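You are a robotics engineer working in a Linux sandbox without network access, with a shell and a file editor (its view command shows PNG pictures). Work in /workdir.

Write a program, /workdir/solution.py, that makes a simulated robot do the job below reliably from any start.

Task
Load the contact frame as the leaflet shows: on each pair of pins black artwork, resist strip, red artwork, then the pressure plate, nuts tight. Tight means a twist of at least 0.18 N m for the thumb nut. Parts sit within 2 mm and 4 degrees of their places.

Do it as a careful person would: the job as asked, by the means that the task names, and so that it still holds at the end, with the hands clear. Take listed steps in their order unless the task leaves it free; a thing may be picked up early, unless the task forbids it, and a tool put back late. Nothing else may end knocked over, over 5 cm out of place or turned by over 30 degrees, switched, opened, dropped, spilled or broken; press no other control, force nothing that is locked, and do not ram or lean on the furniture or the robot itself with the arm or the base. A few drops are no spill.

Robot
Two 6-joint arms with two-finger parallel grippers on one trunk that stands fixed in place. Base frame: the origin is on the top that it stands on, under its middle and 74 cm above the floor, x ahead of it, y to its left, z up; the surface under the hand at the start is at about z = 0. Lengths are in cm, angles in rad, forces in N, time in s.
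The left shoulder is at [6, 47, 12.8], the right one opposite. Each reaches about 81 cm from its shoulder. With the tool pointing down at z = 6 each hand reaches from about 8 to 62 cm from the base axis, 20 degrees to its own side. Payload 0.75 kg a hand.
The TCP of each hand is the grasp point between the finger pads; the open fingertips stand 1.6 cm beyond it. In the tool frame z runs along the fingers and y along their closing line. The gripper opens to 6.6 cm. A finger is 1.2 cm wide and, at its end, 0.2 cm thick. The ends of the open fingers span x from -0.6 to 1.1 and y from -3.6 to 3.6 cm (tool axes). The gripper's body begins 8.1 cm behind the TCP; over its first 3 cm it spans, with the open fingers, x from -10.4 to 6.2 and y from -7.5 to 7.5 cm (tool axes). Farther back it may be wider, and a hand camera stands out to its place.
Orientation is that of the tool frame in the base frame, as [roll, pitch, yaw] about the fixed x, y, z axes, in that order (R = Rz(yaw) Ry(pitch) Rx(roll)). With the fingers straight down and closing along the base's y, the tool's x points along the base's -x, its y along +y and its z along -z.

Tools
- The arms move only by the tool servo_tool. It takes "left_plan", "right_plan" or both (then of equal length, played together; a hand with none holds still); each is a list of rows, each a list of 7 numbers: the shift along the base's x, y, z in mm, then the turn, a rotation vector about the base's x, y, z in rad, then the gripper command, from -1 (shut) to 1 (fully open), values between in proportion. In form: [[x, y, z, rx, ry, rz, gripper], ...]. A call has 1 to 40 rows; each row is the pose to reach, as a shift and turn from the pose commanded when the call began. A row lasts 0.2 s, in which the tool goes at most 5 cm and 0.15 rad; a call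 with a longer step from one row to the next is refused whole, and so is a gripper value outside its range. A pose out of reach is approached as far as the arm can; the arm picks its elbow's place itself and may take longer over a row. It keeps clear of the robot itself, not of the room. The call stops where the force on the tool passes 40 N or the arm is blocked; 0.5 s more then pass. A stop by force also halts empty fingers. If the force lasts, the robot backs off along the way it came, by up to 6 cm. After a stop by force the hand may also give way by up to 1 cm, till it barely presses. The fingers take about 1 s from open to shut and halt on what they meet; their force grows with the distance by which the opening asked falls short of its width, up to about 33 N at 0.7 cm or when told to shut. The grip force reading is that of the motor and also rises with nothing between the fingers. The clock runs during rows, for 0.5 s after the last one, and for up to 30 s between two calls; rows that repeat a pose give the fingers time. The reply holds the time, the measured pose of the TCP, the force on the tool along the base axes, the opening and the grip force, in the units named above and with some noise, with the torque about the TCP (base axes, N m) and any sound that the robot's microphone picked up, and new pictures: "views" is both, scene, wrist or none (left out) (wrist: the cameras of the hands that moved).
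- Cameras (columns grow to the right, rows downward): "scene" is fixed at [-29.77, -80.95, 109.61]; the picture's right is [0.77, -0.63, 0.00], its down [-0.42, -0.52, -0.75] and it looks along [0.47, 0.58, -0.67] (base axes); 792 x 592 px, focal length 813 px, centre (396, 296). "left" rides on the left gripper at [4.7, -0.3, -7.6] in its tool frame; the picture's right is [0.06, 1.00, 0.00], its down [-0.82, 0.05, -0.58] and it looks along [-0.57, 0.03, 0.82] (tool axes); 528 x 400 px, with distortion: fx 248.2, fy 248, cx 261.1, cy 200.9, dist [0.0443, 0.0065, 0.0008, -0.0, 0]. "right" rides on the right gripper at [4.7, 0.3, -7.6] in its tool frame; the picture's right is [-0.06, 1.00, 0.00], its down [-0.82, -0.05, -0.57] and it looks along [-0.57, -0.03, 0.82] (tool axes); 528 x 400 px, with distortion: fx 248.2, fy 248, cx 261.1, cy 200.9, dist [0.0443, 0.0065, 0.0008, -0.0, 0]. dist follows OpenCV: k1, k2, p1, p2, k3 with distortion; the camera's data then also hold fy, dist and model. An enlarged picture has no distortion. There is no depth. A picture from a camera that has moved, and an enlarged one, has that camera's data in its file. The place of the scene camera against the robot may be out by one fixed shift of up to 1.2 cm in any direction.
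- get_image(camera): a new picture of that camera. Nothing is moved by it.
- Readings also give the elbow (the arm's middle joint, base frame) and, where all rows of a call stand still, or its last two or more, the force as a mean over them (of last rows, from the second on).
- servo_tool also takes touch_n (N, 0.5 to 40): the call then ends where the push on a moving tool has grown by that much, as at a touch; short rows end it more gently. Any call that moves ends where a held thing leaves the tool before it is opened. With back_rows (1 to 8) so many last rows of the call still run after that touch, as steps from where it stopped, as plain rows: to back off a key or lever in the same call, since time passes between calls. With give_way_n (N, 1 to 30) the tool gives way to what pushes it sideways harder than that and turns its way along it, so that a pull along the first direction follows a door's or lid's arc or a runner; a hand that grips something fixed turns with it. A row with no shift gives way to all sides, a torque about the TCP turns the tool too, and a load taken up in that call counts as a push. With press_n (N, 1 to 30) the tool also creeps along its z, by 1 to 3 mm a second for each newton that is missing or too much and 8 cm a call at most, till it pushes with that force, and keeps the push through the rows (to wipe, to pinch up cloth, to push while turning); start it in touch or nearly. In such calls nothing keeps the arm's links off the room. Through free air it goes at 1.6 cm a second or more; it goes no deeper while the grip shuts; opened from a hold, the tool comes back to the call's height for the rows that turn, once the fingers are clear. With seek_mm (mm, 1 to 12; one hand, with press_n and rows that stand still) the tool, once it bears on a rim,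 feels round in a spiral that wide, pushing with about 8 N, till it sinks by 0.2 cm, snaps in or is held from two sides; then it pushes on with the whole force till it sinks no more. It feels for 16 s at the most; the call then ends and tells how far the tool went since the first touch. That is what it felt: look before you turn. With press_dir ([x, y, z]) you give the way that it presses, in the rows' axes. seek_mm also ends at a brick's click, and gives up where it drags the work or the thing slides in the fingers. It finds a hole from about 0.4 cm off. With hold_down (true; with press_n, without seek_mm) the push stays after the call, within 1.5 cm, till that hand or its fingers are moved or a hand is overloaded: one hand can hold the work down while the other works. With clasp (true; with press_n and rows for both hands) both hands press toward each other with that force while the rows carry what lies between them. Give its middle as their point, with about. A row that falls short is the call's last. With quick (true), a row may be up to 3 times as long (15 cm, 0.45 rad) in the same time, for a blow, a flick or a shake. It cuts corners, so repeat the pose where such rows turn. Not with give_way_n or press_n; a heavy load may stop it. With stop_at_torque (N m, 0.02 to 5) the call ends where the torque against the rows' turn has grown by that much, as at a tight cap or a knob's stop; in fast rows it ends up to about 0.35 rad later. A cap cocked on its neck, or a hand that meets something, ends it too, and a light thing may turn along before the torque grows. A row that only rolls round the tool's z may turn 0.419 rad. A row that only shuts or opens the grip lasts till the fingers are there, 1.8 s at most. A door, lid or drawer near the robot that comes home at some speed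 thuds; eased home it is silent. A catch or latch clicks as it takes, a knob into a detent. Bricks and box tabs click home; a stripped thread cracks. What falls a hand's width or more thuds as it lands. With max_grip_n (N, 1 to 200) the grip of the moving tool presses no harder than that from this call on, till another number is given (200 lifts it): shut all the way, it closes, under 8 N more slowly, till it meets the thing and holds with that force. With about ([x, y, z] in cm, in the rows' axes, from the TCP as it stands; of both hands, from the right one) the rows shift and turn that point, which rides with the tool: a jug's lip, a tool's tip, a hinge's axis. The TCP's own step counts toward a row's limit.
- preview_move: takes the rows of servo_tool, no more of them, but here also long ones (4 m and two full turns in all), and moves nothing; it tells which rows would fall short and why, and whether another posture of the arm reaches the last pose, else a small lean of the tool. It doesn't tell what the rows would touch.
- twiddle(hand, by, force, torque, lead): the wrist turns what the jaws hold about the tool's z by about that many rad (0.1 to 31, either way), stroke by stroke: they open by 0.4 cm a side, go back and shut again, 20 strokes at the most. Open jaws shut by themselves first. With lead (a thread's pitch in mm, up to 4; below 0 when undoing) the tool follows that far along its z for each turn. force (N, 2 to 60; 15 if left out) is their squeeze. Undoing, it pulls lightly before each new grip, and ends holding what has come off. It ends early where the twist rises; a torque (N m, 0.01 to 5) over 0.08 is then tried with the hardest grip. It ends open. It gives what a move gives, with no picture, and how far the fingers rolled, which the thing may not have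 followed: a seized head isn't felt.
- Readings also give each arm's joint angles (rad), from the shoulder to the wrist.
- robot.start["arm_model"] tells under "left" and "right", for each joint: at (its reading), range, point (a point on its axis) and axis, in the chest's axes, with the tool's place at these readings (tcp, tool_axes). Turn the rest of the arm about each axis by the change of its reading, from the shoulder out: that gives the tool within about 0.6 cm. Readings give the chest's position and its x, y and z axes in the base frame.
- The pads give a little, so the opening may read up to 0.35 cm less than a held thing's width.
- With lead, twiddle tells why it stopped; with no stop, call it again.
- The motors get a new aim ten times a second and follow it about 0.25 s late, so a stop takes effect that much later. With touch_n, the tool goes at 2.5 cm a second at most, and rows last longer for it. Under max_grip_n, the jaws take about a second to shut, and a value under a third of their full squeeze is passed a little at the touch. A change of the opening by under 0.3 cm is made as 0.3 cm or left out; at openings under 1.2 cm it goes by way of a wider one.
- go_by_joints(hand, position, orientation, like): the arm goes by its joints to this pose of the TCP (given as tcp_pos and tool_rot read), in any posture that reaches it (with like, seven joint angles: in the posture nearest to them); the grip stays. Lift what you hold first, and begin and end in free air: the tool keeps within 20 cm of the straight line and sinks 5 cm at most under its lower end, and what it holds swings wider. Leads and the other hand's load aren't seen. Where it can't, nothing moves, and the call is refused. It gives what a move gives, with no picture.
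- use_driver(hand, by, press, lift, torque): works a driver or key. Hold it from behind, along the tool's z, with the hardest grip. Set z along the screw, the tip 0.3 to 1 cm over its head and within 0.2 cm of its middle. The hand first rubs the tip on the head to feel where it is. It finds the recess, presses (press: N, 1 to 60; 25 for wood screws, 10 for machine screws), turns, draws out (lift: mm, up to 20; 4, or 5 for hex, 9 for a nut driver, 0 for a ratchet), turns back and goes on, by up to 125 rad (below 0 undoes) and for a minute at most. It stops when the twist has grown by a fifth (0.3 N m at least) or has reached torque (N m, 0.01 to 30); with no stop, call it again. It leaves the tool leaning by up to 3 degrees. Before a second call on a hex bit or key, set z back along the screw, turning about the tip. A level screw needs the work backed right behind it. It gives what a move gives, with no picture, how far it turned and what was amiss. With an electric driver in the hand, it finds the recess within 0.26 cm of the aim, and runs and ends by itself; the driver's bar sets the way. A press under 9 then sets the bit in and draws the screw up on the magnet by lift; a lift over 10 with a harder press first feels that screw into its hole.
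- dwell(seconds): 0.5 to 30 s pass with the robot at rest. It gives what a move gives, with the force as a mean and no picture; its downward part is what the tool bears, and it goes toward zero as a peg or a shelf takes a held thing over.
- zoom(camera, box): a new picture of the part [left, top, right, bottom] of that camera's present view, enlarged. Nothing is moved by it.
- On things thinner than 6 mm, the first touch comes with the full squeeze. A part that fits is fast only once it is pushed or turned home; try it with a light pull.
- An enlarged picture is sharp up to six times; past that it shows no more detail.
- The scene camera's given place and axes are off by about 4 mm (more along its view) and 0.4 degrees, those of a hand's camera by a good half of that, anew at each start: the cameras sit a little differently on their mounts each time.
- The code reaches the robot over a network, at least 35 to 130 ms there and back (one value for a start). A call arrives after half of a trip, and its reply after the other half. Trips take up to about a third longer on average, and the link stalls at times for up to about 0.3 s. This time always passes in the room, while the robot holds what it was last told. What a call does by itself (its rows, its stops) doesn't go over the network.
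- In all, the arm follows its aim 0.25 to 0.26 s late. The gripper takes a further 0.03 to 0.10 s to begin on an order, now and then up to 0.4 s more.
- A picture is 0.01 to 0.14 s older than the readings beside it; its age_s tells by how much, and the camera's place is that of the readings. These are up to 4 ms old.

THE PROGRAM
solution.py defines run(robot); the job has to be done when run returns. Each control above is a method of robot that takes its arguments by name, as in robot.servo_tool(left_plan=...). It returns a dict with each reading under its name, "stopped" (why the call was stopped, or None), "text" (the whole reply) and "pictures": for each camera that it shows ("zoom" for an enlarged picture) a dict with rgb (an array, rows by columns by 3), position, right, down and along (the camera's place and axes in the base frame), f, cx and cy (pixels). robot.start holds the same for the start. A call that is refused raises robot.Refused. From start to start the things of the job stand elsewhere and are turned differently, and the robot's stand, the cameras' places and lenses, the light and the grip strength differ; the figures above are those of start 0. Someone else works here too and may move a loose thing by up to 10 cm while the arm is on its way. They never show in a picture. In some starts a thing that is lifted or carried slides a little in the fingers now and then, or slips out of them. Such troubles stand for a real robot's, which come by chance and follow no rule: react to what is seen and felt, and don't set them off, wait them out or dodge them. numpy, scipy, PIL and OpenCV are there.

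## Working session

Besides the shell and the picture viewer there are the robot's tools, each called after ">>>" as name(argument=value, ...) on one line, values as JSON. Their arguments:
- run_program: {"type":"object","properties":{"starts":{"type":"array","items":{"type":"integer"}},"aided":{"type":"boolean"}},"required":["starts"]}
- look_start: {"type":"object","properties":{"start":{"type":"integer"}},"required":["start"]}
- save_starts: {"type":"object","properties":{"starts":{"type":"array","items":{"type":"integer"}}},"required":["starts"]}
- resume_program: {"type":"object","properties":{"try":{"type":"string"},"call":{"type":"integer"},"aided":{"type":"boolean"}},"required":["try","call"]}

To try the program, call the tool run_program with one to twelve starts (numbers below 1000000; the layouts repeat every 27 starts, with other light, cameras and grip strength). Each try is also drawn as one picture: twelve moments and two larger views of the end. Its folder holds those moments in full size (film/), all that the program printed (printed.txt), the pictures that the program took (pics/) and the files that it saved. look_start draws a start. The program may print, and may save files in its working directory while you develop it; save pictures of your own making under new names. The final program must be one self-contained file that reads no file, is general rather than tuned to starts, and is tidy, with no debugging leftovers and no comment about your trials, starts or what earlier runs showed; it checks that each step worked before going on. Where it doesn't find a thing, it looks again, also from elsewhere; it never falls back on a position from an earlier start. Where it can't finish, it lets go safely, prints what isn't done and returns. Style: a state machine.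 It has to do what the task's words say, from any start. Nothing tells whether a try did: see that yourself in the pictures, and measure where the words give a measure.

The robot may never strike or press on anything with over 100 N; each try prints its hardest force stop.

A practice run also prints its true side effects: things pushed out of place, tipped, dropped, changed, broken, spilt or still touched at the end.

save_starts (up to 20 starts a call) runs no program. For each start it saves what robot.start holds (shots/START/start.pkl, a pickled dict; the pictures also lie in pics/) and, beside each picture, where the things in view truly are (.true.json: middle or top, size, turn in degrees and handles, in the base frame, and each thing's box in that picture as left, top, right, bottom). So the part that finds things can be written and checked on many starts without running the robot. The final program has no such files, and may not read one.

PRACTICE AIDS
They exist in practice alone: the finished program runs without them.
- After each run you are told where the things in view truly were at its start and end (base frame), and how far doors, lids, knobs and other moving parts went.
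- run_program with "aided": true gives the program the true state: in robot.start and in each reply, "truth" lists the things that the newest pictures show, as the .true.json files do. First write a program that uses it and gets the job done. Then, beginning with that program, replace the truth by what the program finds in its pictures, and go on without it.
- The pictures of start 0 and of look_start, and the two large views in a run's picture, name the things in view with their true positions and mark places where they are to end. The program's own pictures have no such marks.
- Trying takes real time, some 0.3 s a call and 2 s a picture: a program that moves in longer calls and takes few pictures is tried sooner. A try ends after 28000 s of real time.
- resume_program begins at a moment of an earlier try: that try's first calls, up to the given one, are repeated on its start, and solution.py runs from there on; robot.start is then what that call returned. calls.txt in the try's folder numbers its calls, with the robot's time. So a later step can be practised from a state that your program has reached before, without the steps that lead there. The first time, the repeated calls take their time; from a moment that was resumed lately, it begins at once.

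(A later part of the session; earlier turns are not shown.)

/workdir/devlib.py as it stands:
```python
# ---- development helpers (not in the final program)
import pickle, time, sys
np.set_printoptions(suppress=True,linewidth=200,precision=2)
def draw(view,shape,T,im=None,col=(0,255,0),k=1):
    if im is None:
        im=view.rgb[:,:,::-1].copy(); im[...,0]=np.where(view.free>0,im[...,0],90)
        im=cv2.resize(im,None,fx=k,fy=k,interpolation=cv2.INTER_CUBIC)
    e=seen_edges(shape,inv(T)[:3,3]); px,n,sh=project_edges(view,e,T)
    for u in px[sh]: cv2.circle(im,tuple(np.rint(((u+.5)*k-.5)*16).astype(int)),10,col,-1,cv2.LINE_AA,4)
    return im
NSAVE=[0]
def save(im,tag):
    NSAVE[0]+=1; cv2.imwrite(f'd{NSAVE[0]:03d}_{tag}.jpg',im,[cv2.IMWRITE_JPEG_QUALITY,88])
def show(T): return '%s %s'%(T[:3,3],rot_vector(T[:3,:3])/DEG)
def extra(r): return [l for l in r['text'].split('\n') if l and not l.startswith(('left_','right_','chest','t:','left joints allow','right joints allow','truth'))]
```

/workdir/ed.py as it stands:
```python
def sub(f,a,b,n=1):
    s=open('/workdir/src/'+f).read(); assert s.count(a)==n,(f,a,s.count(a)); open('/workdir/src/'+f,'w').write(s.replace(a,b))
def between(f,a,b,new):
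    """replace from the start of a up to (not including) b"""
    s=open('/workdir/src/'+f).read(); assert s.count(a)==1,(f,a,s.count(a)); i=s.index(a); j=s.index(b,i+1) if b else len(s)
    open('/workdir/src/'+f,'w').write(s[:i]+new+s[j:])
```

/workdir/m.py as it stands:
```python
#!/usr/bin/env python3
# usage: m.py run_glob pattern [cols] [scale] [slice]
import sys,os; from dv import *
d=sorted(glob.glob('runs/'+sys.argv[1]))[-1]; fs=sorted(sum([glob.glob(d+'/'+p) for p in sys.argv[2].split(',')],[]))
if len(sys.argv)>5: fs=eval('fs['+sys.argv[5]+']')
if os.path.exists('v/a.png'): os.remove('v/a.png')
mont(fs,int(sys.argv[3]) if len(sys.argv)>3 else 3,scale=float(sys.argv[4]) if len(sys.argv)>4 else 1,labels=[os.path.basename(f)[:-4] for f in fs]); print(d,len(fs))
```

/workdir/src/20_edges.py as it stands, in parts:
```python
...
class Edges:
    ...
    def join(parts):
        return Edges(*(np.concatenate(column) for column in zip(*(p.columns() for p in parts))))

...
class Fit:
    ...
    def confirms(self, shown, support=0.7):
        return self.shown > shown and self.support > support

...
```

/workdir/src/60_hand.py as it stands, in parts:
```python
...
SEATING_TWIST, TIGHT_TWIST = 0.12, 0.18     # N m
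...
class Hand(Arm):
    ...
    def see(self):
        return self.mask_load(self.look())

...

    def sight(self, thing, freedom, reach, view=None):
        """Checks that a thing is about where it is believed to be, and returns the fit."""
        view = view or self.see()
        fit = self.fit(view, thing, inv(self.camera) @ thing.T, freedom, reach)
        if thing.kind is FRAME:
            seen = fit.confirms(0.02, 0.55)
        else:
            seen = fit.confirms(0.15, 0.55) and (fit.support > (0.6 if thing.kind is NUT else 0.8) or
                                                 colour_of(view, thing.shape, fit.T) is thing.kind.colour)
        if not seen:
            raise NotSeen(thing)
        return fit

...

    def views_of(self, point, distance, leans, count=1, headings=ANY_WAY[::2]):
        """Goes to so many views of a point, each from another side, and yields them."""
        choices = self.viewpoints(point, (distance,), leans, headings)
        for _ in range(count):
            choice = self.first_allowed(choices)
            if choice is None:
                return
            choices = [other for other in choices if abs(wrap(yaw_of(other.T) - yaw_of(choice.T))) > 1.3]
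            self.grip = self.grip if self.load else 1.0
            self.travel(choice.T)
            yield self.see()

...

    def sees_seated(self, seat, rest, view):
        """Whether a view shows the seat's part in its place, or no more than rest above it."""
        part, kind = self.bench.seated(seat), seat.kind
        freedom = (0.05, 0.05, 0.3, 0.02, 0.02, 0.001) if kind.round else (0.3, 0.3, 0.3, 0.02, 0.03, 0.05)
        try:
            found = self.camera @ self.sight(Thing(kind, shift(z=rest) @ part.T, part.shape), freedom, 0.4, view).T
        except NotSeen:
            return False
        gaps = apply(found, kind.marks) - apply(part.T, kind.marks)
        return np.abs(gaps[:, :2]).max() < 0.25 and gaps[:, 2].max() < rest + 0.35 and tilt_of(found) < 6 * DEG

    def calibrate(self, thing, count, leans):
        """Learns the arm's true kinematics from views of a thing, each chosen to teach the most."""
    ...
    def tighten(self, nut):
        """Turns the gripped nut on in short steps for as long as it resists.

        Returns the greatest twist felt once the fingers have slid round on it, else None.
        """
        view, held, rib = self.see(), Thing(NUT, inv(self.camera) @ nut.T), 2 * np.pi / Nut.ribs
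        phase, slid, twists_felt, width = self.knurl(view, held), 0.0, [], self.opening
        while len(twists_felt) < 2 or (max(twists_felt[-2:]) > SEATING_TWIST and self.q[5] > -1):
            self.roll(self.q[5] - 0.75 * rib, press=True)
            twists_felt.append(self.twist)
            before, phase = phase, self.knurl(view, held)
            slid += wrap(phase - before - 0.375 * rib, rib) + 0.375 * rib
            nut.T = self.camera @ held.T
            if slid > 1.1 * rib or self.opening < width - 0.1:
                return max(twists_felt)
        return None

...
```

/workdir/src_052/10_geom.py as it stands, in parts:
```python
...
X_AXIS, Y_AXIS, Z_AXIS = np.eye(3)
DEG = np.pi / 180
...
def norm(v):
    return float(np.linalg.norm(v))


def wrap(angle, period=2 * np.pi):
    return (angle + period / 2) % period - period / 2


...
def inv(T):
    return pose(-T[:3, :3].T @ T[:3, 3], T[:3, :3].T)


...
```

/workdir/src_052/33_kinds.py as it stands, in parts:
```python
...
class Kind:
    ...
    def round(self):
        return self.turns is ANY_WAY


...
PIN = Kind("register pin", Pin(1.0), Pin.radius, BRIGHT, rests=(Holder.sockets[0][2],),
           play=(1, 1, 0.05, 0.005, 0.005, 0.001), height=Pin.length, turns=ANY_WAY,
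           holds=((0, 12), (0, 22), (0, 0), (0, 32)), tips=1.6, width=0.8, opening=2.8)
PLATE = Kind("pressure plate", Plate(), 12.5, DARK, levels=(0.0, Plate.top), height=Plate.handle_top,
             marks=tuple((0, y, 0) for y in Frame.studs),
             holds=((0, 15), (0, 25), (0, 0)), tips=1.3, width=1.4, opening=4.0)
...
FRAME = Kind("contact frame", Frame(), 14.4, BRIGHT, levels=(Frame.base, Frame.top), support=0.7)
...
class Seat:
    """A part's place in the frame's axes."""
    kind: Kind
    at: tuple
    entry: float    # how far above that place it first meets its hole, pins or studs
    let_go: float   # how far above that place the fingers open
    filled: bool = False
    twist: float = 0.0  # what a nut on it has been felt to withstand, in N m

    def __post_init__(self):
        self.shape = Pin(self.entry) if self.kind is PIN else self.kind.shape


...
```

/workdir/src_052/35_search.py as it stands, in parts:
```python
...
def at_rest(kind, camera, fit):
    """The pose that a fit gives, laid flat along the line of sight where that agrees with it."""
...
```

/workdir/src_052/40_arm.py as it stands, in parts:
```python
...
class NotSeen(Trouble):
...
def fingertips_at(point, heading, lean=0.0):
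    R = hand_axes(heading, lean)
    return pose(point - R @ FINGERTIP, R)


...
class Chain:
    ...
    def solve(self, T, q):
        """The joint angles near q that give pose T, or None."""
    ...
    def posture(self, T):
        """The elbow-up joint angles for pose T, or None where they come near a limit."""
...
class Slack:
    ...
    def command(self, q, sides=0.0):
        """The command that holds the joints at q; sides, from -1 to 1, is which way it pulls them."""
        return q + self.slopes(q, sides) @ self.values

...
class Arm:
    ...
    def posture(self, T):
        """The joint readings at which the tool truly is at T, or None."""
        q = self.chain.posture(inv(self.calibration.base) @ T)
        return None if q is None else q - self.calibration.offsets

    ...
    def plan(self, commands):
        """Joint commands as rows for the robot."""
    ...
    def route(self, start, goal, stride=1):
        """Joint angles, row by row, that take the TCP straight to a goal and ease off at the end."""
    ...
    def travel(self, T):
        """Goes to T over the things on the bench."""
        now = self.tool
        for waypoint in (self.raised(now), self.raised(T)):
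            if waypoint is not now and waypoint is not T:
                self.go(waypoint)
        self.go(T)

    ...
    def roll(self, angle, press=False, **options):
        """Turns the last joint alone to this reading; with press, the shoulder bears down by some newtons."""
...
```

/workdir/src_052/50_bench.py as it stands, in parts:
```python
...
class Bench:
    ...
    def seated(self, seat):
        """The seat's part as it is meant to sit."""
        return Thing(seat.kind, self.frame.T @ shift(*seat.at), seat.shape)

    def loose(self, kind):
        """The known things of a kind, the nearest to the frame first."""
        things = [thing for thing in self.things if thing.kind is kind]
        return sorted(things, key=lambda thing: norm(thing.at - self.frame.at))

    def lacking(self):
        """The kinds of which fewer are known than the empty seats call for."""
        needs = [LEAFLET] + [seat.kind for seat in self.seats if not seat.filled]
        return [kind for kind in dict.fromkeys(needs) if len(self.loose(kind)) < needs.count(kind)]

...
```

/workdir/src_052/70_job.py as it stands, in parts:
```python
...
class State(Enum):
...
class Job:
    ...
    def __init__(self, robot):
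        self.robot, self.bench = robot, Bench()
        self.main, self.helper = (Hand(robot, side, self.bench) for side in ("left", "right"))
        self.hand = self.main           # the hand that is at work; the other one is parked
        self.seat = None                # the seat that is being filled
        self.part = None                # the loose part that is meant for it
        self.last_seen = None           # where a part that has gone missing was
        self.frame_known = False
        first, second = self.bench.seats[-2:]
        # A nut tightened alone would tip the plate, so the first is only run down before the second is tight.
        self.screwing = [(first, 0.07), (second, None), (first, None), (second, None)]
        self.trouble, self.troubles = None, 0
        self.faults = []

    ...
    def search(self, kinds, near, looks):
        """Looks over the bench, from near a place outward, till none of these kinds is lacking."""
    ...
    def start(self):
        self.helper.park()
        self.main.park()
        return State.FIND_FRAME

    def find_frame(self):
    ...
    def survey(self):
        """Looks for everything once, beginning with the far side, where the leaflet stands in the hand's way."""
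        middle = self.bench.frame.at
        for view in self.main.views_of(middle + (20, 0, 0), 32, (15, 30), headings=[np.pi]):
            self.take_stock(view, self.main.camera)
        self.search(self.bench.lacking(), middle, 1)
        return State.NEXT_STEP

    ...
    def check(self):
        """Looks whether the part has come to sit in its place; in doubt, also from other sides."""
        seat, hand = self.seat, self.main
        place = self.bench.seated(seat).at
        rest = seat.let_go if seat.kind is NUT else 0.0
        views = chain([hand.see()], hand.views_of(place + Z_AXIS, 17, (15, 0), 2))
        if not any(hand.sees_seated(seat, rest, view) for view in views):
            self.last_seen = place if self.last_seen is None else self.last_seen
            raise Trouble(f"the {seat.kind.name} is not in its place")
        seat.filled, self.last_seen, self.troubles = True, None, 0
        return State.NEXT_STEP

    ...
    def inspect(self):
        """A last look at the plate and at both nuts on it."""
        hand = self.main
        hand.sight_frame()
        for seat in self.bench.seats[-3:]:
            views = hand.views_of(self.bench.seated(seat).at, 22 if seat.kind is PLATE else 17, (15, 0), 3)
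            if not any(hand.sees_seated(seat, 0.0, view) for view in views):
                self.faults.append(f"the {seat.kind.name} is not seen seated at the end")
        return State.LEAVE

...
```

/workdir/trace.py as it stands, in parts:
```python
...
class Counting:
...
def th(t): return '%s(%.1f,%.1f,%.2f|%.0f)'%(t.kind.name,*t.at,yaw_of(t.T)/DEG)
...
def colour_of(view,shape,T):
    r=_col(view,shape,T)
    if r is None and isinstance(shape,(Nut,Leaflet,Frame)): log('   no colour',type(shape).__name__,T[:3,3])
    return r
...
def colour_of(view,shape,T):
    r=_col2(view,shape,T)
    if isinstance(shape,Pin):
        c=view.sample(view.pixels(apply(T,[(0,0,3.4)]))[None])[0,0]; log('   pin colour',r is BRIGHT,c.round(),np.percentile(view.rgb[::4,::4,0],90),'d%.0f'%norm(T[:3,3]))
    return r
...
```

```bash
cd /workdir; awk '/SCREW t=/{c++} c>=1' runs/053_start44/log.txt | grep -v "settle\|set_fingers\|fit d\|first_allowed" | cut -c1-170 | tail -90; grep -h -A8 "  go " runs/053_start*/log.txt | grep " go " | cut -c1-200 | head -70
```

```text
[717]    sight nut at [30.25 29.77  4.56]
[720]    roll -2.65 q6 -2.64 tw 0.01 open 2.42 [30.2  29.83  4.94]
[725]    sight nut at [30.26 29.77  4.51]
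[728]    roll -2.65 q6 -2.64 tw 0.04 open 2.42 [30.25 29.8   5.01]
[733]    sight nut at [30.27 29.76  4.43]
[736]    roll -2.65 q6 -2.64 tw 0.02 open 2.42 [30.31 29.79  4.79]
[741]    sight nut at [30.29 29.74  4.34]
[745]    roll -2.65 q6 -2.63 tw 0.08 open 2.42 [30.36 29.79  4.68]
[750]    sight nut at [30.28 29.76  4.26]
[756]    roll -2.65 q6 -2.64 tw 0.11 open 2.42 [30.28 29.82  4.61]
[761]    sight nut at [30.26 29.75  4.16]
[765]    knurl 3.3 truth 40.0
[766]    roll 2.45 q6 2.46 tw 0.06 open 2.42 [30.26 29.72  4.53]
[767]    knurl 3.8 truth 29.0
[768]    roll 2.26 q6 2.27 tw 0.09 open 2.42 [30.24 29.71  4.52]
[769]    knurl 4.4 truth 19.0
[769]    tighten None
[770]    roll -2.65 q6 -2.64 tw 0.08 open 2.42 [30.33 29.8   4.4 ]
[775]    sight nut at [30.25 29.76  4.08]
[780]    knurl -4.7 truth 100.0
[781]    roll 2.45 q6 2.46 tw 0.06 open 2.42 [30.27 29.74  4.54]
[782]    knurl -4.4 truth 89.0
[783]    roll 2.26 q6 2.27 tw 0.08 open 2.42 [30.24 29.75  4.53]
[784]    knurl -4.3 truth 79.0
[784]    tighten None
[785] REPLY stopped in row 36 (left hand): the torque grew by the amount asked; the commanded pose is now the measured one []
[785]    roll -2.65 q6 -2.02 tw -0.19 open 2.42 [30.29 29.83  4.43]
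[790]    sight nut at [30.25 29.77  3.99]
[797]    knurl -6.8 truth -164.0
[798]    roll 2.46 q6 2.49 tw 0.21 open 2.42 [30.3  29.68  4.48]
[799]    knurl -6.7 truth -173.0
[800]    roll 2.29 q6 2.32 tw 0.21 open 2.42 [30.29 29.66  4.46]
[801]    knurl -6.2 truth 177.0
[802]    roll 2.12 q6 2.15 tw 0.25 open 2.42 [30.26 29.64  4.44]
[803]    knurl -5.3 truth 169.0
[804]    roll 1.95 q6 1.98 tw 0.27 open 2.42 [30.23 29.6   4.44]
[805]    knurl -3.1 truth 161.0
[806]    roll 1.78 q6 1.80 tw 0.01 open 2.44 [30.1  29.47  4.41]
[807]    knurl 6.6 truth 161.0
[808]    roll 1.60 q6 1.62 tw 0.22 open 2.39 [29.92 29.27  4.38]
[809]    knurl 1.5 truth 161.0
[809]    tighten 0.27106125071194187
[811] SCREW t=1097 left  
[820]    sight nut at [30.33  9.73  4.15]
[825]    sight nut at [30.33  9.76  4.11]
[833]       go [-0.01 -0.09 -0.04] dq[ 0.   2.4 -2.4  3.  -0.3 -0.9] lead[  9.4  -5.3  17.2 -15.2 -18.5  -1.1] q[ 0.99  0.43  1.54 -0.    1.17  2.65]
[833]       go [-0.02 -0.07  0.01] dq[ 0.7  1.3 -2.4  1.3  0.9  1.2] lead[  6.9 -48.8  18.8 -17.5 -17.3  -2.6] q[ 0.99  0.43  1.54 -0.    1.17  2.65]
[833]       go [ 0.08 -0.    0.11] dq[-1.8 -1.  -2.2  0.8  1.6 -0.9] lead[  4.  -47.1  19.8 -17.8 -20.4  -5.6] q[ 0.99  0.42  1.54 -0.01  1.17  2.65]
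[833]       go [ 0.07  0.05 -0.06] dq[-2.3 -1.2  4.2  1.2 -6.  -1.1] lead[ 11.5  -4.   14.4 -18.5 -13.8  -0.1] q[ 0.99  0.42  1.55 -0.    1.17  2.65]
[833]       go [0.01 0.08 0.  ] dq[-0.9 -0.9  1.4 -0.5  0.9  0.9] lead[ 11.5  -3.7   1.7 -17.3  -8.4  -1.4] q[ 0.99  0.42  1.54 -0.01  1.17  2.65]
[833]       go [ 0.01 -0.1  -0.  ] dq[ 2.   3.5 -5.7 -2.6  3.4  2.8] lead[  8.9  -7.8   8.2 -13.9 -20.7  -8.5] q[ 0.99  0.43  1.54 -0.01  1.17  2.66]
[833]       go [ 0.09 -0.01  0.1 ] dq[-3.2 -1.9 -0.6  3.8 -0.9 -7.8] lead[  6.8 -45.6  16.9 -17.1 -18.3   0.5] q[ 0.99  0.42  1.54 -0.    1.17  2.64]
[833]       go [-0.06  0.03  0.05] dq[ 2.2 -1.8  1.1 -3.4  1.5  2.6] lead[ 10.2  -1.6  12.2 -16.3 -10.8  -0.5] q[ 1.    0.42  1.54 -0.01  1.17  2.65]
[837]    knurl -6.0 truth -149.0
[838]    roll 2.46 q6 2.48 tw 0.09 open 2.47 [30.31  9.81  4.41]
[839]    knurl 4.1 truth -149.0
[840]    roll 2.28 q6 2.30 tw 0.13 open 2.42 [30.28  9.78  4.26]
[841]    knurl -0.6 truth -149.0
[841]    tighten 0.1281796049831427
[846]    sight nut at [30.28  9.77  4.04]
[851]    knurl -0.7 truth -149.0
[852]    roll 2.46 q6 2.47 tw 0.10 open 2.47 [30.28  9.73  4.49]
[853]    knurl -5.6 truth -150.0
[854]    roll 2.27 q6 2.28 tw 0.13 open 2.42 [30.27  9.7   4.34]
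[855]    knurl 5.0 truth -150.0
[855]    tighten 0.12865452375311187
[860]    sight nut at [30.28  9.85  3.98]
[865]    knurl 5.0 truth -150.0
[866]    roll 2.46 q6 2.47 tw 0.17 open 2.50 [30.29  9.83  4.36]
[867]    knurl 0.0 truth -150.0
[868]    roll 2.27 q6 2.29 tw 0.09 open 2.42 [30.3   9.81  4.23]
[869]    knurl -4.5 truth -150.0
[869]    tighten 0.16907940823322914
[871] SCREW t=1148 left  
[880]    sight nut at [30.29 29.73  4.1 ]
[885]    sight nut at [30.26 29.78  3.97]
[890]    knurl 4.2 truth 161.0
[891]    roll 2.47 q6 2.49 tw 0.27 open 2.42 [30.29 29.71  4.32]
[892]    knurl -4.1 truth 158.0
[893]    roll 2.29 q6 2.32 tw 0.32 open 2.44 [30.29 29.67  4.29]
[894]    knurl -1.9 truth 151.0
[895]    roll 2.12 q6 2.14 tw 0.25 open 2.47 [30.25 29.6   4.22]
[896]    knurl 2.9 truth 145.0
[897]    roll 1.95 q6 1.96 tw 0.07 open 2.42 [30.15 29.38  4.2 ]
[898]    knurl -2.2 truth 145.0
[898]    tighten 0.32067859008074406
[900] INSPECT t=1178 left  
[914]    sight nut at [30.27  9.8   4.16]
[919]    sight nut at [30.23 29.81  4.1 ]
[919] LEAVE t=1194 left  
[163]       go [-0.07  0.03 -0.03] dq[ 0.2  1.6 -0.8  1.2  4.  -2. ] lead[ 1.   8.7 -7.1 -7.4 -4.6  5.3] q[ 0.82  0.57  1.32  0.03  1.46 -0.04]
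[163]       go [-0.02  0.08 -0.21] dq[ 0.7  1.5  4.9 -3.5 -4.6  4.9] lead[  0.3 -34.9 -12.3  -3.4   1.4  -0.6] q[ 0.82  0.57  1.33  0.02  1.45 -0.04]
[163]       go [-0.04  0.02  0.26] dq[ 0.3 -8.5  4.8 -0.1 -1.6  4.3] lead[ -3.1 -25.9 -29.5  -1.5   9.9  -8.6] q[ 0.82  0.56  1.33  0.02  1.45 -0.04]
[163]       go [-0.03  0.01  0.2 ] dq[-0.2 -4.9  1.1  1.1  1.7 -5.4] lead[ -1.5  15.  -28.9  -3.9   7.5  -1. ] q[ 0.82  0.57  1.32  0.03  1.45 -0.05]
[163]       go [ 0.05  0.06 -0.07] dq[-2.4  1.8 -0.3  1.3  0.3 -4.9] lead[  0.9  11.4 -28.   -8.   -1.1   7.3] q[ 0.81  0.57  1.32  0.03  1.45 -0.05]
[163]       go [ 0.14 -0.03  0.1 ] dq[-0.1 -0.1 -4.1 -3.9  0.4  3.7] lead[  2.3 -32.3 -19.3  -3.5   0.8   1.1] q[ 0.82  0.57  1.32  0.02  1.45 -0.04]
[163]       go [ 0.13 -0.07  0.22] dq[-0.1 -2.7 -4.1 -1.9  0.5  3.6] lead[  1.1 -18.3  -5.6  -0.1   0.7  -7.1] q[ 0.82  0.57  1.32  0.02  1.45 -0.04]
[163]       go [-0.11  0.06 -0.28] dq[ 0.2  6.9 -0.6  1.2  3.6 -3.3] lead[ 0.7  5.6 -6.5 -2.1 -2.5 -1.9] q[ 0.82  0.58  1.32  0.03  1.46 -0.05]
[324]       go [ 0.11  0.01 -0.04] dq[-3.1  6.4 -6.4  1.1  5.3 -3.6] lead[ -2.9  10.7 -20.   -3.   -6.2  -4.8] q[0.6  0.35 1.77 0.29 1.48 0.43]
[324]       go [ 0.21  0.03 -0.  ] dq[-1.9  1.5 -4.6 -4.3 -0.5  3.7] lead[  3.7 -24.2  -3.    1.5  -3.9  -2.7] q[0.6  0.35 1.78 0.29 1.47 0.43]
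[324]       go [-0.02  0.01  0.08] dq[ 2.7 -3.9  0.9 -4.1 -0.6 -0.2] lead[ -0.  -19.5  -5.4   6.9  -0.9  -7.9] q[0.6  0.34 1.78 0.29 1.47 0.43]
[324]       go [ 0.   -0.08  0.03] dq[ 0.5  0.  -1.2  2.4 -0.2 -1.9] lead[ -5.1  14.6 -22.2   2.8   6.2  -4.4] q[0.6  0.34 1.78 0.29 1.47 0.43]
[324]       go [ 0.02 -0.01  0.02] dq[-1.8  0.7 -1.   2.5  1.5 -0.2] lead[-1.6  5.  -3.9 -4.1  2.1 -0.8] q[0.6  0.35 1.78 0.29 1.47 0.43]
[707]       go [ 0.09 -0.05  0.21] dq[-1.3  0.3 -8.   0.6  8.1  0.2] lead[ -7.2 -38.5  12.1   8.9 -25.2 -10.6] q[0.99 0.42 1.53 0.01 1.19 2.64]
[707]       go [ 0.04 -0.07  0.03] dq[-0.3  0.1 -1.1  0.9 -2.3  0.5] lead[ -2.2 -27.9   8.8   6.9 -18.3  -9.3] q[0.99 0.42 1.54 0.01 1.18 2.64]
[707]       go [-0.12  0.21 -0.03] dq[ 0.8 -0.8  2.4 -2.2  7.8  0.2] lead[ -4.6 -27.    5.8   6.  -17.7  -9.2] q[0.99 0.42 1.54 0.01 1.19 2.64]
[707]       go [ 0.09 -0.07  0.08] dq[-0.8 -0.3 -2.4 -0.1 -1.2  0.4] lead[ -7.6   4.   -7.2   9.3 -22.   -9.5] q[0.99 0.42 1.54 0.01 1.18 2.64]
[707]       go [-0.09 -0.05  0.08] dq[ 2.2 -0.2 -2.7  0.2  4.3  2.7] lead[ -4.5  -6.4  12.2   7.7 -17.7 -11.9] q[0.99 0.42 1.54 0.01 1.18 2.64]
[707]       go [-0.08  0.11 -0.02] dq[ 0.1 -0.5  1.6  0.   4.   0.7] lead[ -8.4  -6.    9.1   7.7 -26.4 -12.4] q[0.99 0.42 1.54 0.01 1.18 2.64]
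[707]       go [ 0.08 -0.09 -0.03] dq[-0.9 -0.6  2.   0.9 -8.3 -1.8] lead[ -6.   -5.9  -9.9   6.8 -16.1 -10.3] q[0.99 0.42 1.54 0.01 1.17 2.64]
[707]       go [ 0.04 -0.01  0.02] dq[ 1.1 -0.4  0.1 -4.2 -1.4  2.3] lead[-3.5  4.4 -9.1  8.2 -9.6 -7.3] q[0.99 0.42 1.54 0.   1.18 2.64]
[219]       go [-0.03  0.16 -0.09] dq[-0.   3.7 -0.  -4.   5.1 -3. ] lead[  1.9   4.7  -1.5   2.6 -15.3   4.9] q[0.83 0.15 2.   0.01 1.25 0.01]
[219]       go [-0.02 -0.09 -0.08] dq[ 0.3  2.2 -0.   3.3 -3.2 -0. ] lead[  1.4 -28.2  -1.4   3.7 -10.2   3.5] q[0.83 0.15 2.   0.02 1.25 0.01]
[219]       go [ 0.04 -0.02  0.15] dq[-0.3 -4.7 -0.1 -0.6  0.1  3.8] lead[  1.8 -22.5  -1.4   0.6  -2.4  -2. ] q[0.83 0.14 2.   0.01 1.25 0.02]
[219]       go [-0.09 -0.02  0.08] dq[-0.1 -1.7 -0.2  3.9  3.4 -0.2] lead[ 1.7  8.9 -1.1  1.3 -8.1 -3.2] q[0.83 0.14 2.   0.02 1.25 0.01]
[219]       go [-0.08  0.02 -0.03] dq[-0.4  1.7 -0.5  2.9  3.4 -0.2] lead[  1.9   6.2  -0.7  -2.7 -15.1  -1.5] q[0.83 0.15 2.   0.02 1.25 0.01]
[219]       go [ 0.15  0.03 -0.02] dq[-1.7 -0.1  0.1 -3.8 -3.6  2. ] lead[  3.2 -24.7  -0.8   2.5  -9.9  -3.4] q[0.83 0.14 2.   0.01 1.25 0.01]
[219]       go [-0.02  0.05  0.05] dq[-0.4 -1.2 -0.1 -0.4  3.3  1.8] lead[  3.5 -15.6  -0.6   6.1  -5.6  -5.4] q[0.83 0.14 2.   0.01 1.25 0.01]
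[113]       go [ 0.04 -0.08 -0.05] dq[ 0.1  2.3 -2.3 -0.1 -1.5  2.9] lead[-3.6  6.8 -0.8 -2.7 -2.6 -1.9] q[1.02 0.36 1.67 0.05 1.32 0.05]
[113]       go [-0.01  0.12 -0.02] dq[ 0.6  0.3  1.1 -3.3  3.2  1. ] lead[ -4.  -33.8  -2.7   1.8   2.7  -6.5] q[1.02 0.36 1.67 0.05 1.33 0.05]
[113]       go [ 0.04 -0.06  0.18] dq[ 0.1 -2.6 -3.1 -0.6  2.7 -1.3] lead[ -3.6 -20.8 -14.    2.7  -7.3  -4.7] q[1.02 0.36 1.67 0.05 1.33 0.05]
[113]       go [ 0.02 -0.04 -0.06] dq[-0.1 -1.   3.   0.4 -6.8 -0.9] lead[-3.5  8.8 -5.3  2.2  0.8 -0.7] q[1.02 0.36 1.68 0.05 1.32 0.05]
[229]       go [ 0.09 -0.1   0.05] dq[ 0.6  3.  -6.7  0.2  3.6 -1.9] lead[ -4.2   8.4 -12.9  -3.5  -8.6   4.2] q[ 0.63  0.36  1.67  0.03  1.32 -0.07]
[229]       go [0.15 0.03 0.05] dq[-2.1 -0.8 -1.3 -1.7 -2.2  0.2] lead[ -1.9 -31.    0.5  -0.4  -5.1   3.5] q[ 0.63  0.35  1.68  0.03  1.31 -0.07]
[229]       go [-0.18  0.13 -0.04] dq[ 0.3 -1.9  5.4 -0.   2.6  1.7] lead[ 2.1 12.  -5.6  2.1  0.7  0.8] q[ 0.63  0.35  1.68  0.03  1.32 -0.07]
[229]       go [-0.08 -0.01 -0.08] dq[ 0.5  1.2  1.5  1.5 -0.3  1.6] lead[  0.    9.9 -16.6  -0.7  -6.8  -2.7] q[ 0.63  0.36  1.68  0.03  1.32 -0.07]
[229]       go [ 0.16 -0.08  0.13] dq[ 0.6 -0.4 -5.1 -3.   0.1 -0. ] lead[ -0.6 -30.5 -10.9  -0.3  -4.7  -2. ] q[ 0.63  0.35  1.67  0.03  1.32 -0.07]
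[229]       go [0.   0.05 0.09] dq[-1.2 -3.   1.4  0.3  0.2 -0.2] lead[ -2.9 -17.4  -0.4   1.9  -4.7  -0.6] q[ 0.63  0.35  1.68  0.03  1.32 -0.07]
[421]       go [ 0.   -0.05  0.34] dq[-0.4 -2.3 -6.4  2.2  7.4  0.7] lead[ -0.4  -3.8  18.3   9.2 -27.1 -10.3] q[0.91 0.96 0.8  0.28 0.88 2.48]
[421]       go [ 0.   -0.08  0.32] dq[-0.7 -2.3 -4.7  4.9  4.1  1.9] lead[ -0.2  -3.8  16.6   1.  -23.8 -11.5] q[0.91 0.96 0.8  0.28 0.88 2.48]
[421]       go [ 0.04 -0.11  0.31] dq[-0.6 -2.5 -3.   4.7 -0.3  4.1] lead[  1.3  -3.5  14.9   1.2 -19.4 -13.7] q[0.91 0.96 0.8  0.28 0.88 2.48]
[421]       go [ 0.04 -0.12  0.3 ] dq[-0.3 -2.5 -2.4  4.1 -1.6  4.3] lead[ -0.6  -3.6  14.4   1.8 -15.8 -13.9] q[0.91 0.96 0.8  0.28 0.87 2.48]
[421]       go [ 0.03 -0.12  0.29] dq[-0.3 -2.5 -2.2  4.3 -1.4  5.5] lead[ -0.6  -3.6  14.2   1.6  -9.3 -15. ] q[0.91 0.96 0.8  0.28 0.87 2.49]
[421]       go [ 0.03 -0.11  0.3 ] dq[-0.4 -2.6 -2.7  4.3  0.   5.5] lead[ -0.5  -3.5  14.7   1.6 -10.7 -15. ] q[0.91 0.96 0.8  0.28 0.88 2.49]
[421]       go [ 0.02 -0.1   0.3 ] dq[-0.4 -2.7 -2.6  4.7  0.4  5.4] lead[ -0.5  -3.4  14.5   1.2 -13.3 -15. ] q[0.91 0.96 0.8  0.28 0.88 2.49]
[421]       go [ 0.01 -0.1   0.29] dq[-0.4 -2.7 -2.5  4.4  0.7  5.4] lead[ -0.5  -3.4  14.4   1.5 -14.  -15. ] q[0.91 0.96 0.8  0.28 0.88 2.49]
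[473]       go [ 0.01 -0.08  0.01] dq[-1.6  2.1 -2.8  5.5  1.6  0.7] lead[  1.5 -36.9   1.5   5.2  -8.   -1.8] q[0.72 0.28 1.7  0.22 1.35 0.75]
[473]       go [ 0.03 -0.08  0.  ] dq[-1.3  1.7 -2.3  4.3  0.2 -2.4] lead[  2.4 -37.7   2.8   0.7  -7.6  -2.9] q[0.72 0.28 1.7  0.22 1.35 0.74]
[473]       go [-0.    0.06 -0.09] dq[ 1.3  1.3  0.9 -4.5 -0.2  2.8] lead[  0.4 -37.9   0.8   6.9  -5.   -4.2] q[0.72 0.28 1.71 0.21 1.35 0.75]
[473]       go [ 0.03 -0.01 -0.02] dq[-1.5  0.2  0.4  2.4 -1.6 -4.4] lead[ -3.2 -37.3 -14.2   7.9  -3.4  -2.8] q[0.72 0.28 1.71 0.22 1.35 0.74]
[601]       go [ 0.08 -0.07  0.04] dq[ 1.   0.3 -1.7 -3.6 -2.2  2.3] lead[ -7.  -43.4  13.5   8.3 -21.3  -6.8] q[0.97 0.41 1.54 0.04 1.19 2.65]
[601]       go [ 0.02  0.09 -0.02] dq[-0.9 -0.6  1.7 -1.   0.6 -1.3] lead[ -5.6 -32.1  11.1   8.2 -13.1  -4.4] q[0.97 0.41 1.54 0.05 1.19 2.64]
[601]       go [-0.   -0.09  0.15] dq[-0.1 -0.3 -4.7  2.8  3.8  0.5] lead[ -0.1 -31.8   1.2   4.8 -18.9  -1.8] q[0.97 0.41 1.53 0.05 1.2  2.64]
[601]       go [ 0.   -0.08  0.08] dq[-0.4 -1.3 -0.7  2.9 -1.5  0.3] lead[ -1.3 -30.4  14.6  -0.7 -20.6  -2.6] q[0.97 0.41 1.54 0.05 1.19 2.64]
[601]       go [-0.05  0.19 -0.17] dq[ 0.2 -0.7  7.1 -3.3 -1.7  2. ] lead[ -1.8   0.    7.    3.8 -10.1  -4.5] q[0.97 0.41 1.54 0.04 1.19 2.65]
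[601]       go [-0.09  0.05 -0.14] dq[ 0.5  4.1 -1.7  1.5  5.3  0.9] lead[ -2.4  -4.3   0.3   6.1 -16.2  -6.1] q[0.97 0.42 1.54 0.05 1.2  2.64]
[601]       go [-0.02  0.09 -0.06] dq[-0.4 -1.2  4.1 -0.6 -2.  -4.3] lead[ -1.9 -41.2  10.3   2.  -21.   -1.5] q[0.97 0.41 1.54 0.05 1.19 2.64]
[601]       go [-0.02  0.1  -0.05] dq[ 0.4 -2.3  5.7 -2.8 -3.7 -1.7] lead[-2.3  2.8 -8.6  5.5 -8.9  0.1] q[0.97 0.41 1.54 0.05 1.19 2.64]
[111]       go [-0.   -0.08  0.  ] dq[-0.3  2.5 -4.   2.7  2.4 -5. ] lead[ -2.3   7.  -15.2  -1.2  -8.5   2.3] q[ 1.06  0.37  1.66 -0.05  1.32 -0.  ]
[111]       go [ 0.16 -0.06 -0.01] dq[-2.   2.6 -4.2 -1.2 -0.6  3.8] lead[  1.  -35.4   2.8  -4.5  -7.1   1.7] q[ 1.05  0.37  1.66 -0.05  1.32  0.01]
[111]       go [-0.12 -0.03  0.16] dq[ 4.  -3.9  0.3 -2.1  2.8  3.5] lead[ -1.3 -30.4   1.2   2.6   0.1  -4.7] q[ 1.06  0.37  1.66 -0.05  1.32  0.01]
[111]       go [-0.08  0.03 -0.09] dq[ 0.3  2.5  0.2  2.1  2.1 -3.4] lead[-4.7  5.9 -3.2 -0.5 -9.6  0.4] q[ 1.06  0.37  1.66 -0.05  1.32 -0.  ]
[111]       go [ 0.02  0.07 -0.09] dq[-0.5  2.2  0.3 -1.8  1.1  3.6] lead[ -2.8 -35.5  -3.4  -3.2  -9.9  -0.1] q[ 1.06  0.37  1.66 -0.05  1.32  0.01]
[111]       go [ 0.05 -0.05  0.08] dq[-1.  -2.3 -0.   0.9 -2.4  2. ] lead[ -1.8 -32.2  -3.4   0.4  -6.9  -4.6] q[ 1.06  0.37  1.66 -0.05  1.31  0.01]
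[111]       go [-0.01 -0.01 -0.06] dq[-0.7  2.1 -1.   2.   0.6 -3. ] lead[ 1.   5.1 -2.4 -6.4  0.5 -0.5] q[ 1.06  0.37  1.66 -0.05  1.32  0.  ]
[151]       go [-0.08 -0.03 -0.07] dq[-0.3  0.1  2.3  4.5 -1.6 -0. ] lead[-0.4 -9.2  0.8 -1.6 -6.7  5.6] q[ 0.84  0.58  1.31 -0.03  1.47  0.04]
[151]       go [ 0.03  0.07 -0.09] dq[-2.6  1.   1.7  2.1 -1.6 -2.3] lead[  2.2 -10.2 -17.8  -7.7   4.9   6.7] q[ 0.83  0.58  1.31 -0.04  1.47  0.04]
[151]       go [0.14 0.15 0.33] dq[-2.4 -4.9 -3.1 -4.6  7.  -0.2] lead[  5.2 -37.6 -13.9  -2.   -2.8   6.2] q[ 0.83  0.58  1.3  -0.04  1.48  0.04]
[151]       go [0.04 0.02 0.03] dq[-1.9 -5.5  7.2  1.9 -8.7  0. ] lead[ 6.6  8.5 -5.  -0.3 -1.   4.8] q[ 0.83  0.58  1.31 -0.04  1.46  0.04]
[369]       go [-0.05  0.06 -0.05] dq[ 0.9 -0.2  2.3 -2.1 -0.7  0.7] lead[ -2.8   6.9 -15.    8.4   2.5  -2.9] q[0.66 0.26 1.87 0.16 1.32 0.56]
```

```bash
cd /workdir; python3 m.py 053_start33 'd044*,d045*,d046*,d037*,d030*,d022*' 3 1; grep -h -A1 "CHECK.*register" runs/05[23]_start*/log.txt | grep "fit d" | awk '{print $5}' | sort | uniq -c | tr '\n' ' '; grep -h "pin colour" runs/05[23]_start*/log.txt | grep "d1[0-9]$" | cut -c1-80 | head -50
```

```text
runs/053_start33 6
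      1 s0.64       1 s0.65       1 s0.66       2 s0.68       1 s0.69       2 s0.70       2 s0.71       4 s0.72       7 s0.73       4 s0.74       6 s0.75       4 s0.76       3 s0.77       5 s0.78       9 s0.79       2 s0.80      10 s0.81       4 s0.82       6 s0.83       2 s0.84       1 s0.86       1 s0.87 [153]    pin colour True [241. 153.  66.] 240.0 d15
[190]    pin colour True [235. 150.  65.] 237.0 d15
[226]    pin colour True [242. 154.  68.] 239.0 d15
[131]    pin colour False [233. 102.  31.] 245.0 d15
[112]    pin colour True [255. 113.  39.] 243.0 d19
[143]    pin colour True [241. 108.  39.] 246.0 d15
[180]    pin colour True [241. 113.  43.] 246.0 d15
[218]    pin colour False [232.  94.  26.] 243.0 d15
[229]    pin colour True [255. 157.  71.] 255.0 d18
[265]    pin colour True [244. 110.  40.] 252.0 d15
[144]    pin colour True [251. 116.  35.] 255.0 d15
[199]    pin colour True [255. 128.  41.] 255.0 d15
[237]    pin colour True [254. 122.  35.] 255.0 d15
[275]    pin colour True [255. 135.  48.] 255.0 d15
[115]    pin colour True [242. 161.  73.] 240.0 d15
[127]    pin colour True [252. 162.  74.] 252.0 d15
[164]    pin colour True [254. 173.  83.] 253.0 d15
[244]    pin colour True [231. 147.  67.] 232.0 d15
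[170]    pin colour True [221.  99.  27.] 239.0 d16
[208]    pin colour False [234. 100.  29.] 245.0 d15
[255]    pin colour True [230. 103.  28.] 251.0 d16
[116]    pin colour True [254. 179.  72.] 255.0 d15
[154]    pin colour True [255. 193.  81.] 255.0 d15
[191]    pin colour True [255. 184.  72.] 255.0 d15
[228]    pin colour True [255. 208.  91.] 255.0 d15
[90]    pin colour True [249. 139.  56.] 237.0 d19
[164]    pin colour True [236. 124.  49.] 238.0 d15
[193]    pin colour True [237. 141.  59.] 239.0 d15
[126]    pin colour False [250. 108.  28.] 255.0 d16
[132]    pin colour True [255. 153.  61.] 255.0 d18
[170]    pin colour False [248. 102.  26.] 255.0 d15
[176]    pin colour True [254. 141.  52.] 255.0 d18
[101]    pin colour True [254. 164.  70.] 242.0 d19
[155]    pin colour True [254. 126.  46.] 255.0 d15
[473]    pin colour True [243. 118.  41.] 244.0 d15
[623]    pin colour True [252. 122.  42.] 255.0 d15
[132]    pin colour True [242. 144.  61.] 246.0 d15
[169]    pin colour True [241. 162.  74.] 246.0 d15
[417]    pin colour True [255. 175.  80.] 255.0 d19
[709]    pin colour True [254. 176.  81.] 250.0 d19
[124]    pin colour True [232. 105.  32.] 254.0 d15
[130]    pin colour True [228. 107.  33.] 212.0 d19
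[211]    pin colour False [215.  91.  29.] 227.10000000000036 d15
[217]    pin colour True [245. 135.  54.] 240.0 d18
[256]    pin colour False [235. 103.  33.] 255.0 d15
[262]    pin colour True [243. 128.  50.] 254.0 d18
[134]    pin colour False [232. 102.  31.] 243.0 d15
[177]    pin colour False [228.  97.  27.] 244.0 d15
[265]    pin colour False [215.  78.  26.] 250.0 d15
[120]    pin colour True [255. 176.  76.] 255.0 d15
```

View /workdir/v/a.png

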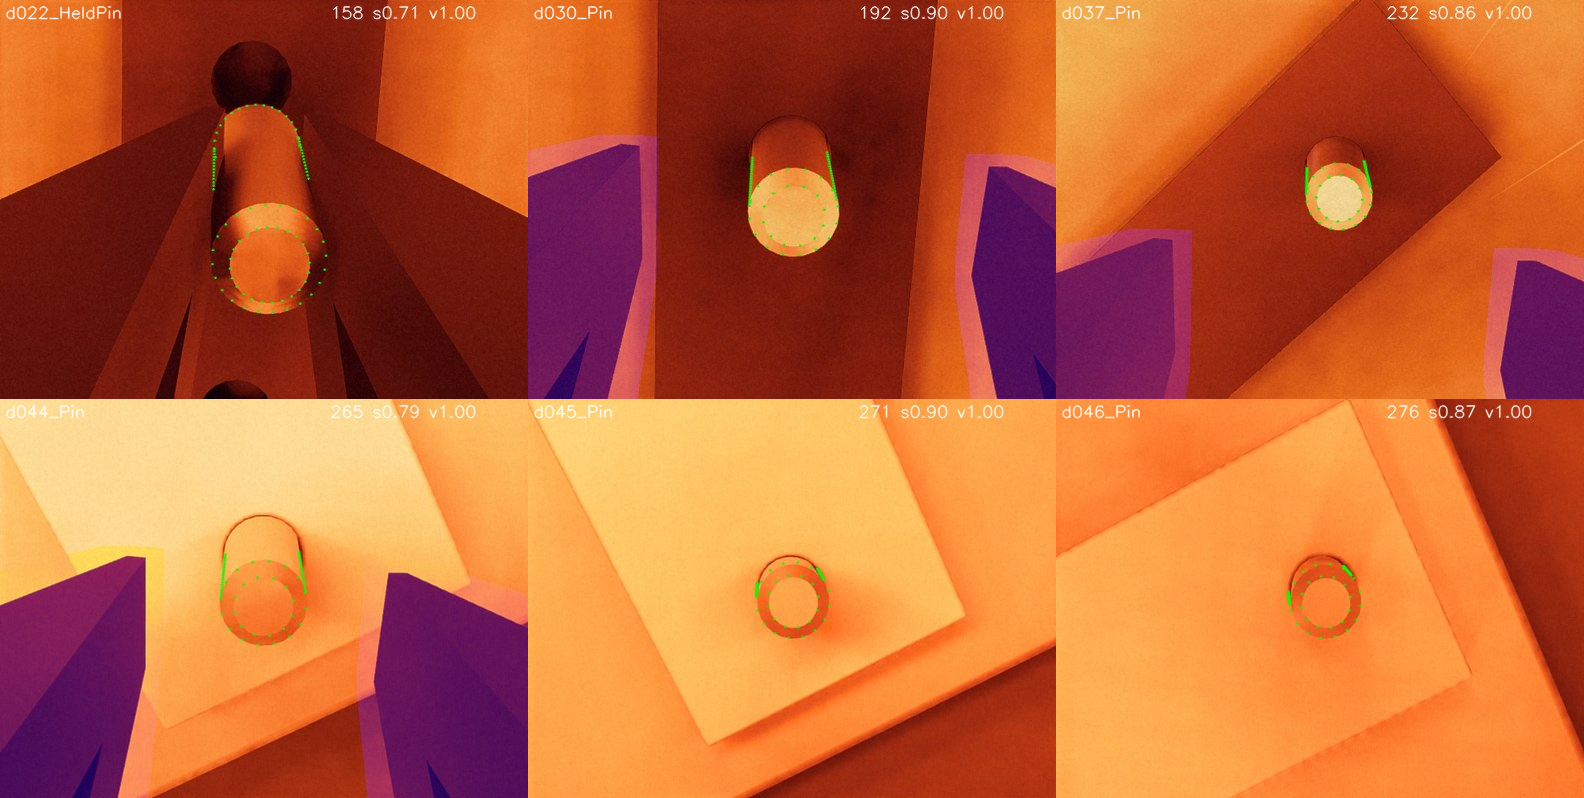

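```bash
cd /workdir; python3 - <<'E'
from ed import *
H='60_hand.py'
between(H,'''    def sight(self, thing''','''    def views_of(''','''    def sight(self, thing, freedom, reach, view=None, support=0.55):
        """Checks that a thing is about where it is believed to be, and returns the fit."""
        kind, view = thing.kind, view or self.see()
        fit = self.fit(view, thing, inv(self.camera) @ thing.T, freedom, reach)
        plain = fit.support > 0.8 or kind.round or kind is FRAME
        if not (fit.confirms(0.02 if kind is FRAME else 0.15, support)
                and (plain or colour_of(view, thing.shape, fit.T) is kind.colour)):
            raise NotSeen(thing)
        return fit

    def track(self, part, closeness=1.0):
        """Corrects the pose of a loose part; closeness scales how far off it may be."""
        fit = self.sight(part, closeness * np.array(part.kind.play), 0.15 + 0.55 * closeness, support=0.6)
        part.T = at_rest(part.kind, self.camera, fit)

''')
sub(H,'''    def sees_seated(''','''    def views_of_seat(self, seat):
        """Views of a seat from several sides; a small part's height shows only at a slant."""
        distance, leans = (17, (-5, -15)) if seat.kind.round else (22 if seat.kind is PLATE else 17, (15, 0))
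        return self.views_of(self.bench.seated(seat).at + Z_AXIS, distance, leans, 3)

    def sees_seated(''')
sub(H,'''self.roll(self.q[5] - 0.75 * rib, press=True)''','''self.roll(self.q[5] - 0.4 * rib, press=True)''')
sub(H,'''wrap(phase - before - 0.375 * rib, rib) + 0.375 * rib''','''wrap(phase - before - 0.2 * rib, rib) + 0.2 * rib''')
sub(H,'''while len(twists_felt) < 2 or (max(twists_felt[-2:]) > SEATING_TWIST''','''while len(twists_felt) < 3 or (max(twists_felt[-3:]) > SEATING_TWIST''')
J='70_job.py'
sub(J,'''        views = chain([hand.see()], hand.views_of(place + Z_AXIS, 17, (15, 0), 2))
        if not any(hand.sees_seated(seat, rest, view) for view in views):
''','''        seat.tried = True
        if not any(hand.sees_seated(seat, rest, view) for view in chain([hand.see()], hand.views_of_seat(seat))):
''')
sub(J,'''            views = hand.views_of(self.bench.seated(seat).at, 22 if seat.kind is PLATE else 17, (15, 0), 3)
            if not any(hand.sees_seated(seat, 0.0, view) for view in views):
''','''            if not any(hand.sees_seated(seat, 0.0, view) for view in hand.views_of_seat(seat)):
''')
sub(J,'''            self.last_seen = None
        if not self.bench.loose(kind):
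''','''            self.last_seen = None
            if self.seat.tried and kind in self.bench.lacking():
                return State.CHECK
        if not self.bench.loose(kind):
''')
sub('33_kinds.py','''    filled: bool = False
''','''    tried: bool = False     # whether a part has been let go over it
    filled: bool = False
''')
E
grep -h "fit d.* Pin " runs/05[23]_start*/log.txt | wc -l; grep -h -A3 "PICK.*register" runs/05[23]_start*/log.txt | grep "fit d.* Pin " | awk '{print $5}' | sort | head -5
cat > x_prev.py <<'E'
def run(robot):
    j=Job(Counting(robot)); j.start(); j.find_frame(); j.calibrate(); j.survey()
    h=j.main; print('range',h.chain.range.round(2).tolist(),'offs',(h.calibration.offsets/DEG).round(1), h.chain.points.round(1).tolist())
    while not j.bench.loose(PIN): j.search([PIN],j.bench.frame.at,1)
    pin=min(j.bench.loose(PIN),key=lambda p:norm((p.at-h.chain.shoulder)[:2])); print(th(pin))
    out=np.arctan2(*(pin.at-h.chain.shoulder)[1::-1]); print('outward',out/DEG)
    h.travel(fingertips_at(pin.at+(4,-4,14),out,20*DEG))
    for lean in (-20,0,12,22,32,42,52):
        row=[]
        for d in range(-180,180,30):
            T=fingertips_at(pin.at+(0,0,1.6),out+d*DEG,lean*DEG)
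            q=h.chain.solve(inv(h.calibration.base)@T,np.array([h.q[0],0.2,2.0,0,1.4,wrap(h.q[5]-d*DEG)]))
            if q is None: row.append('  none '); continue
            q=q-h.calibration.offsets
            ok=h.posture(T) is not None
            t=robot.preview_move(**h.plan([h.slack.command(x) for x in h.route(h.q,q,4)]))['text']
            import re
            m=re.search(r'row \d+: ([^;]*); short by ([\d.]+)',t)
            row.append('%s%s%4s '%(' ' if ok else '!','k' if m is None else 'b' if 'body' in m.group(1) else 'r','ok' if m is None else m.group(2)))
            if d==0: q0=q
        print('%4d'%lean,''.join(row),q0.round(2))
E
./mk.sh devlib.py trace.py x_prev.py
```

```text
249
s0.70
s0.71
s0.71
s0.77
s0.77
1996 solution.py
```

>>> run_program(starts=[25])

```text
start 25: the program ran to its end; ended at 135 s after 163 calls; force stops 0; side effects: none; picture: runs/054_start25/film.png
truly, at the start (base frame, cm): register pin middle [14.0, 37.0, 2.1], turned 55.0 degrees; register pin middle [11.7, 33.7, 2.1], turned 55.0 degrees; register pin middle [9.4, 30.4, 2.1], turned 55.0 degrees; register pin middle [7.1, 27.2, 2.1], turned 55.0 degrees; bottom artwork middle [32.5, 42.5, 1.6], turned 0.0 degrees; resist strip middle [48.5, 42.5, 1.5], turned 0.0 degrees; top artwork middle [40.5, 42.5, 1.6], turned 0.0 degrees; bottom artwork middle [39.4, -9.5, 1.6], turned 1.0 degrees; resist strip middle [31.4, -9.7, 1.5], turned 1.0 degrees; top artwork middle [47.4, -9.3, 1.6], turned 1.0 degrees; pressure plate middle [46.6, 21.9, 1.7], turned -86.0 degrees; thumb nut middle [18.3, 19.9, 0.8], turned -27.0 degrees; thumb nut middle [25.8, 1.4, 0.8], turned 79.0 degrees; artwork rest middle [39.4, -9.5, 0.7], turned -89.0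 degrees; contact frame base middle [31.0, 19.0, 2.7], turned -90.0 degrees; thick washer middle [30.5, -22.0, 1.8], turned 90.0 degrees
truly, at the end (base frame, cm): register pin middle [14.0, 37.0, 2.1], turned 55.0 degrees; register pin middle [11.7, 33.7, 2.1], turned 55.0 degrees; register pin middle [9.4, 30.4, 2.1], turned 55.0 degrees; register pin middle [7.1, 27.2, 2.1], turned 55.0 degrees; bottom artwork middle [32.5, 42.5, 1.6], turned 0.0 degrees; resist strip middle [48.5, 42.5, 1.5], turned 0.0 degrees; top artwork middle [40.5, 42.5, 1.6], turned 0.0 degrees; bottom artwork middle [39.4, -9.5, 1.6], turned 1.0 degrees; resist strip middle [31.4, -9.7, 1.5], turned 1.0 degrees; top artwork middle [47.4, -9.3, 1.6], turned 1.0 degrees; pressure plate middle [46.6, 21.9, 1.7], turned -86.0 degrees; thumb nut middle [18.3, 19.9, 0.8], turned -27.0 degrees; thumb nut middle [25.8, 1.4, 0.8], turned 79.0 degrees; register pin holder middle [10.5, 32.1, 0.7], turned -125.0 degrees; contact frame base middle [31.0, 19.0, 2.7], turned -90.0 degrees; spacer sleeve middle [30.5, -33.0, 1.6], turned 90.0 degrees
range [[-3.05, 3.05], [-1.82, 1.22], [0.03, 3.11], [-3.05, 3.05], [-1.83, 2.2], [-3.05, 3.05]] offs [ 0.5  0.1 -0.1 -1.5 -3.2  1.3] [[6.0, 47.0, 8.0], [6.0, 47.0, 12.8], [4.2, 46.9, 43.3], [23.8, 48.0, 47.1], [33.6, 48.5, 49.0], [33.5, 48.6, 38.5]]
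register pin(14.4,36.6,0.40|55)
outward -50.88358581805441
 -20 !b 0.9  b 0.7  b 0.8  b 2.2  b 0.6  b 1.7  b 0.5  b 2.9  b 1.7  b 2.9  b 0.9  b 1.3  [ 0.74 -0.96  2.96  0.1   0.84 -0.2 ]
   0 !b 2.2  b 1.6  b 0.6  b 2.1  b 3.1  b 1.9  b 0.4  b 1.2  b 3.8  b 2.5  b 0.6  b 1.6  [ 0.81 -0.55  2.76  0.04  0.98 -0.09]
  12  b 0.7  b 2.1  b 1.0  b 2.3  b 3.0  b 1.2  k  ok  b 0.6  b 3.3  b 2.2  b 0.8  b 1.9  [ 0.83 -0.34  2.64  0.02  1.1  -0.07]
  22  b 0.9  b 2.5  b 1.2  b 2.5  b 3.1  b 1.2  k  ok  b 0.5  b 3.0  b 2.0  b 0.6  b 1.6  [ 0.84 -0.18  2.55  0.02  1.21 -0.06]
  32 !b 0.9  b 2.7  b 1.2  b 2.5  b 3.1  b 1.1  k  ok  b 1.9  b 2.8  b 1.9  b 0.4  b 1.5  [ 0.84 -0.02  2.45  0.01  1.32 -0.05]
  42 !b 1.9  b 0.5  b 1.3  b 2.6  b 2.9  b 0.8  k  ok  b 1.6  b 2.6  b 1.7  b 3.0  b 1.5  [ 0.85  0.13  2.37  0.01  1.43 -0.05]
  52 !b 2.0  b 1.2  b 1.8  b 2.6  b 2.8  k  ok  k  ok  b 1.2  b 2.5  b 1.6  b 3.0  b 1.6  [ 0.85  0.27  2.28  0.01  1.55 -0.04]
```

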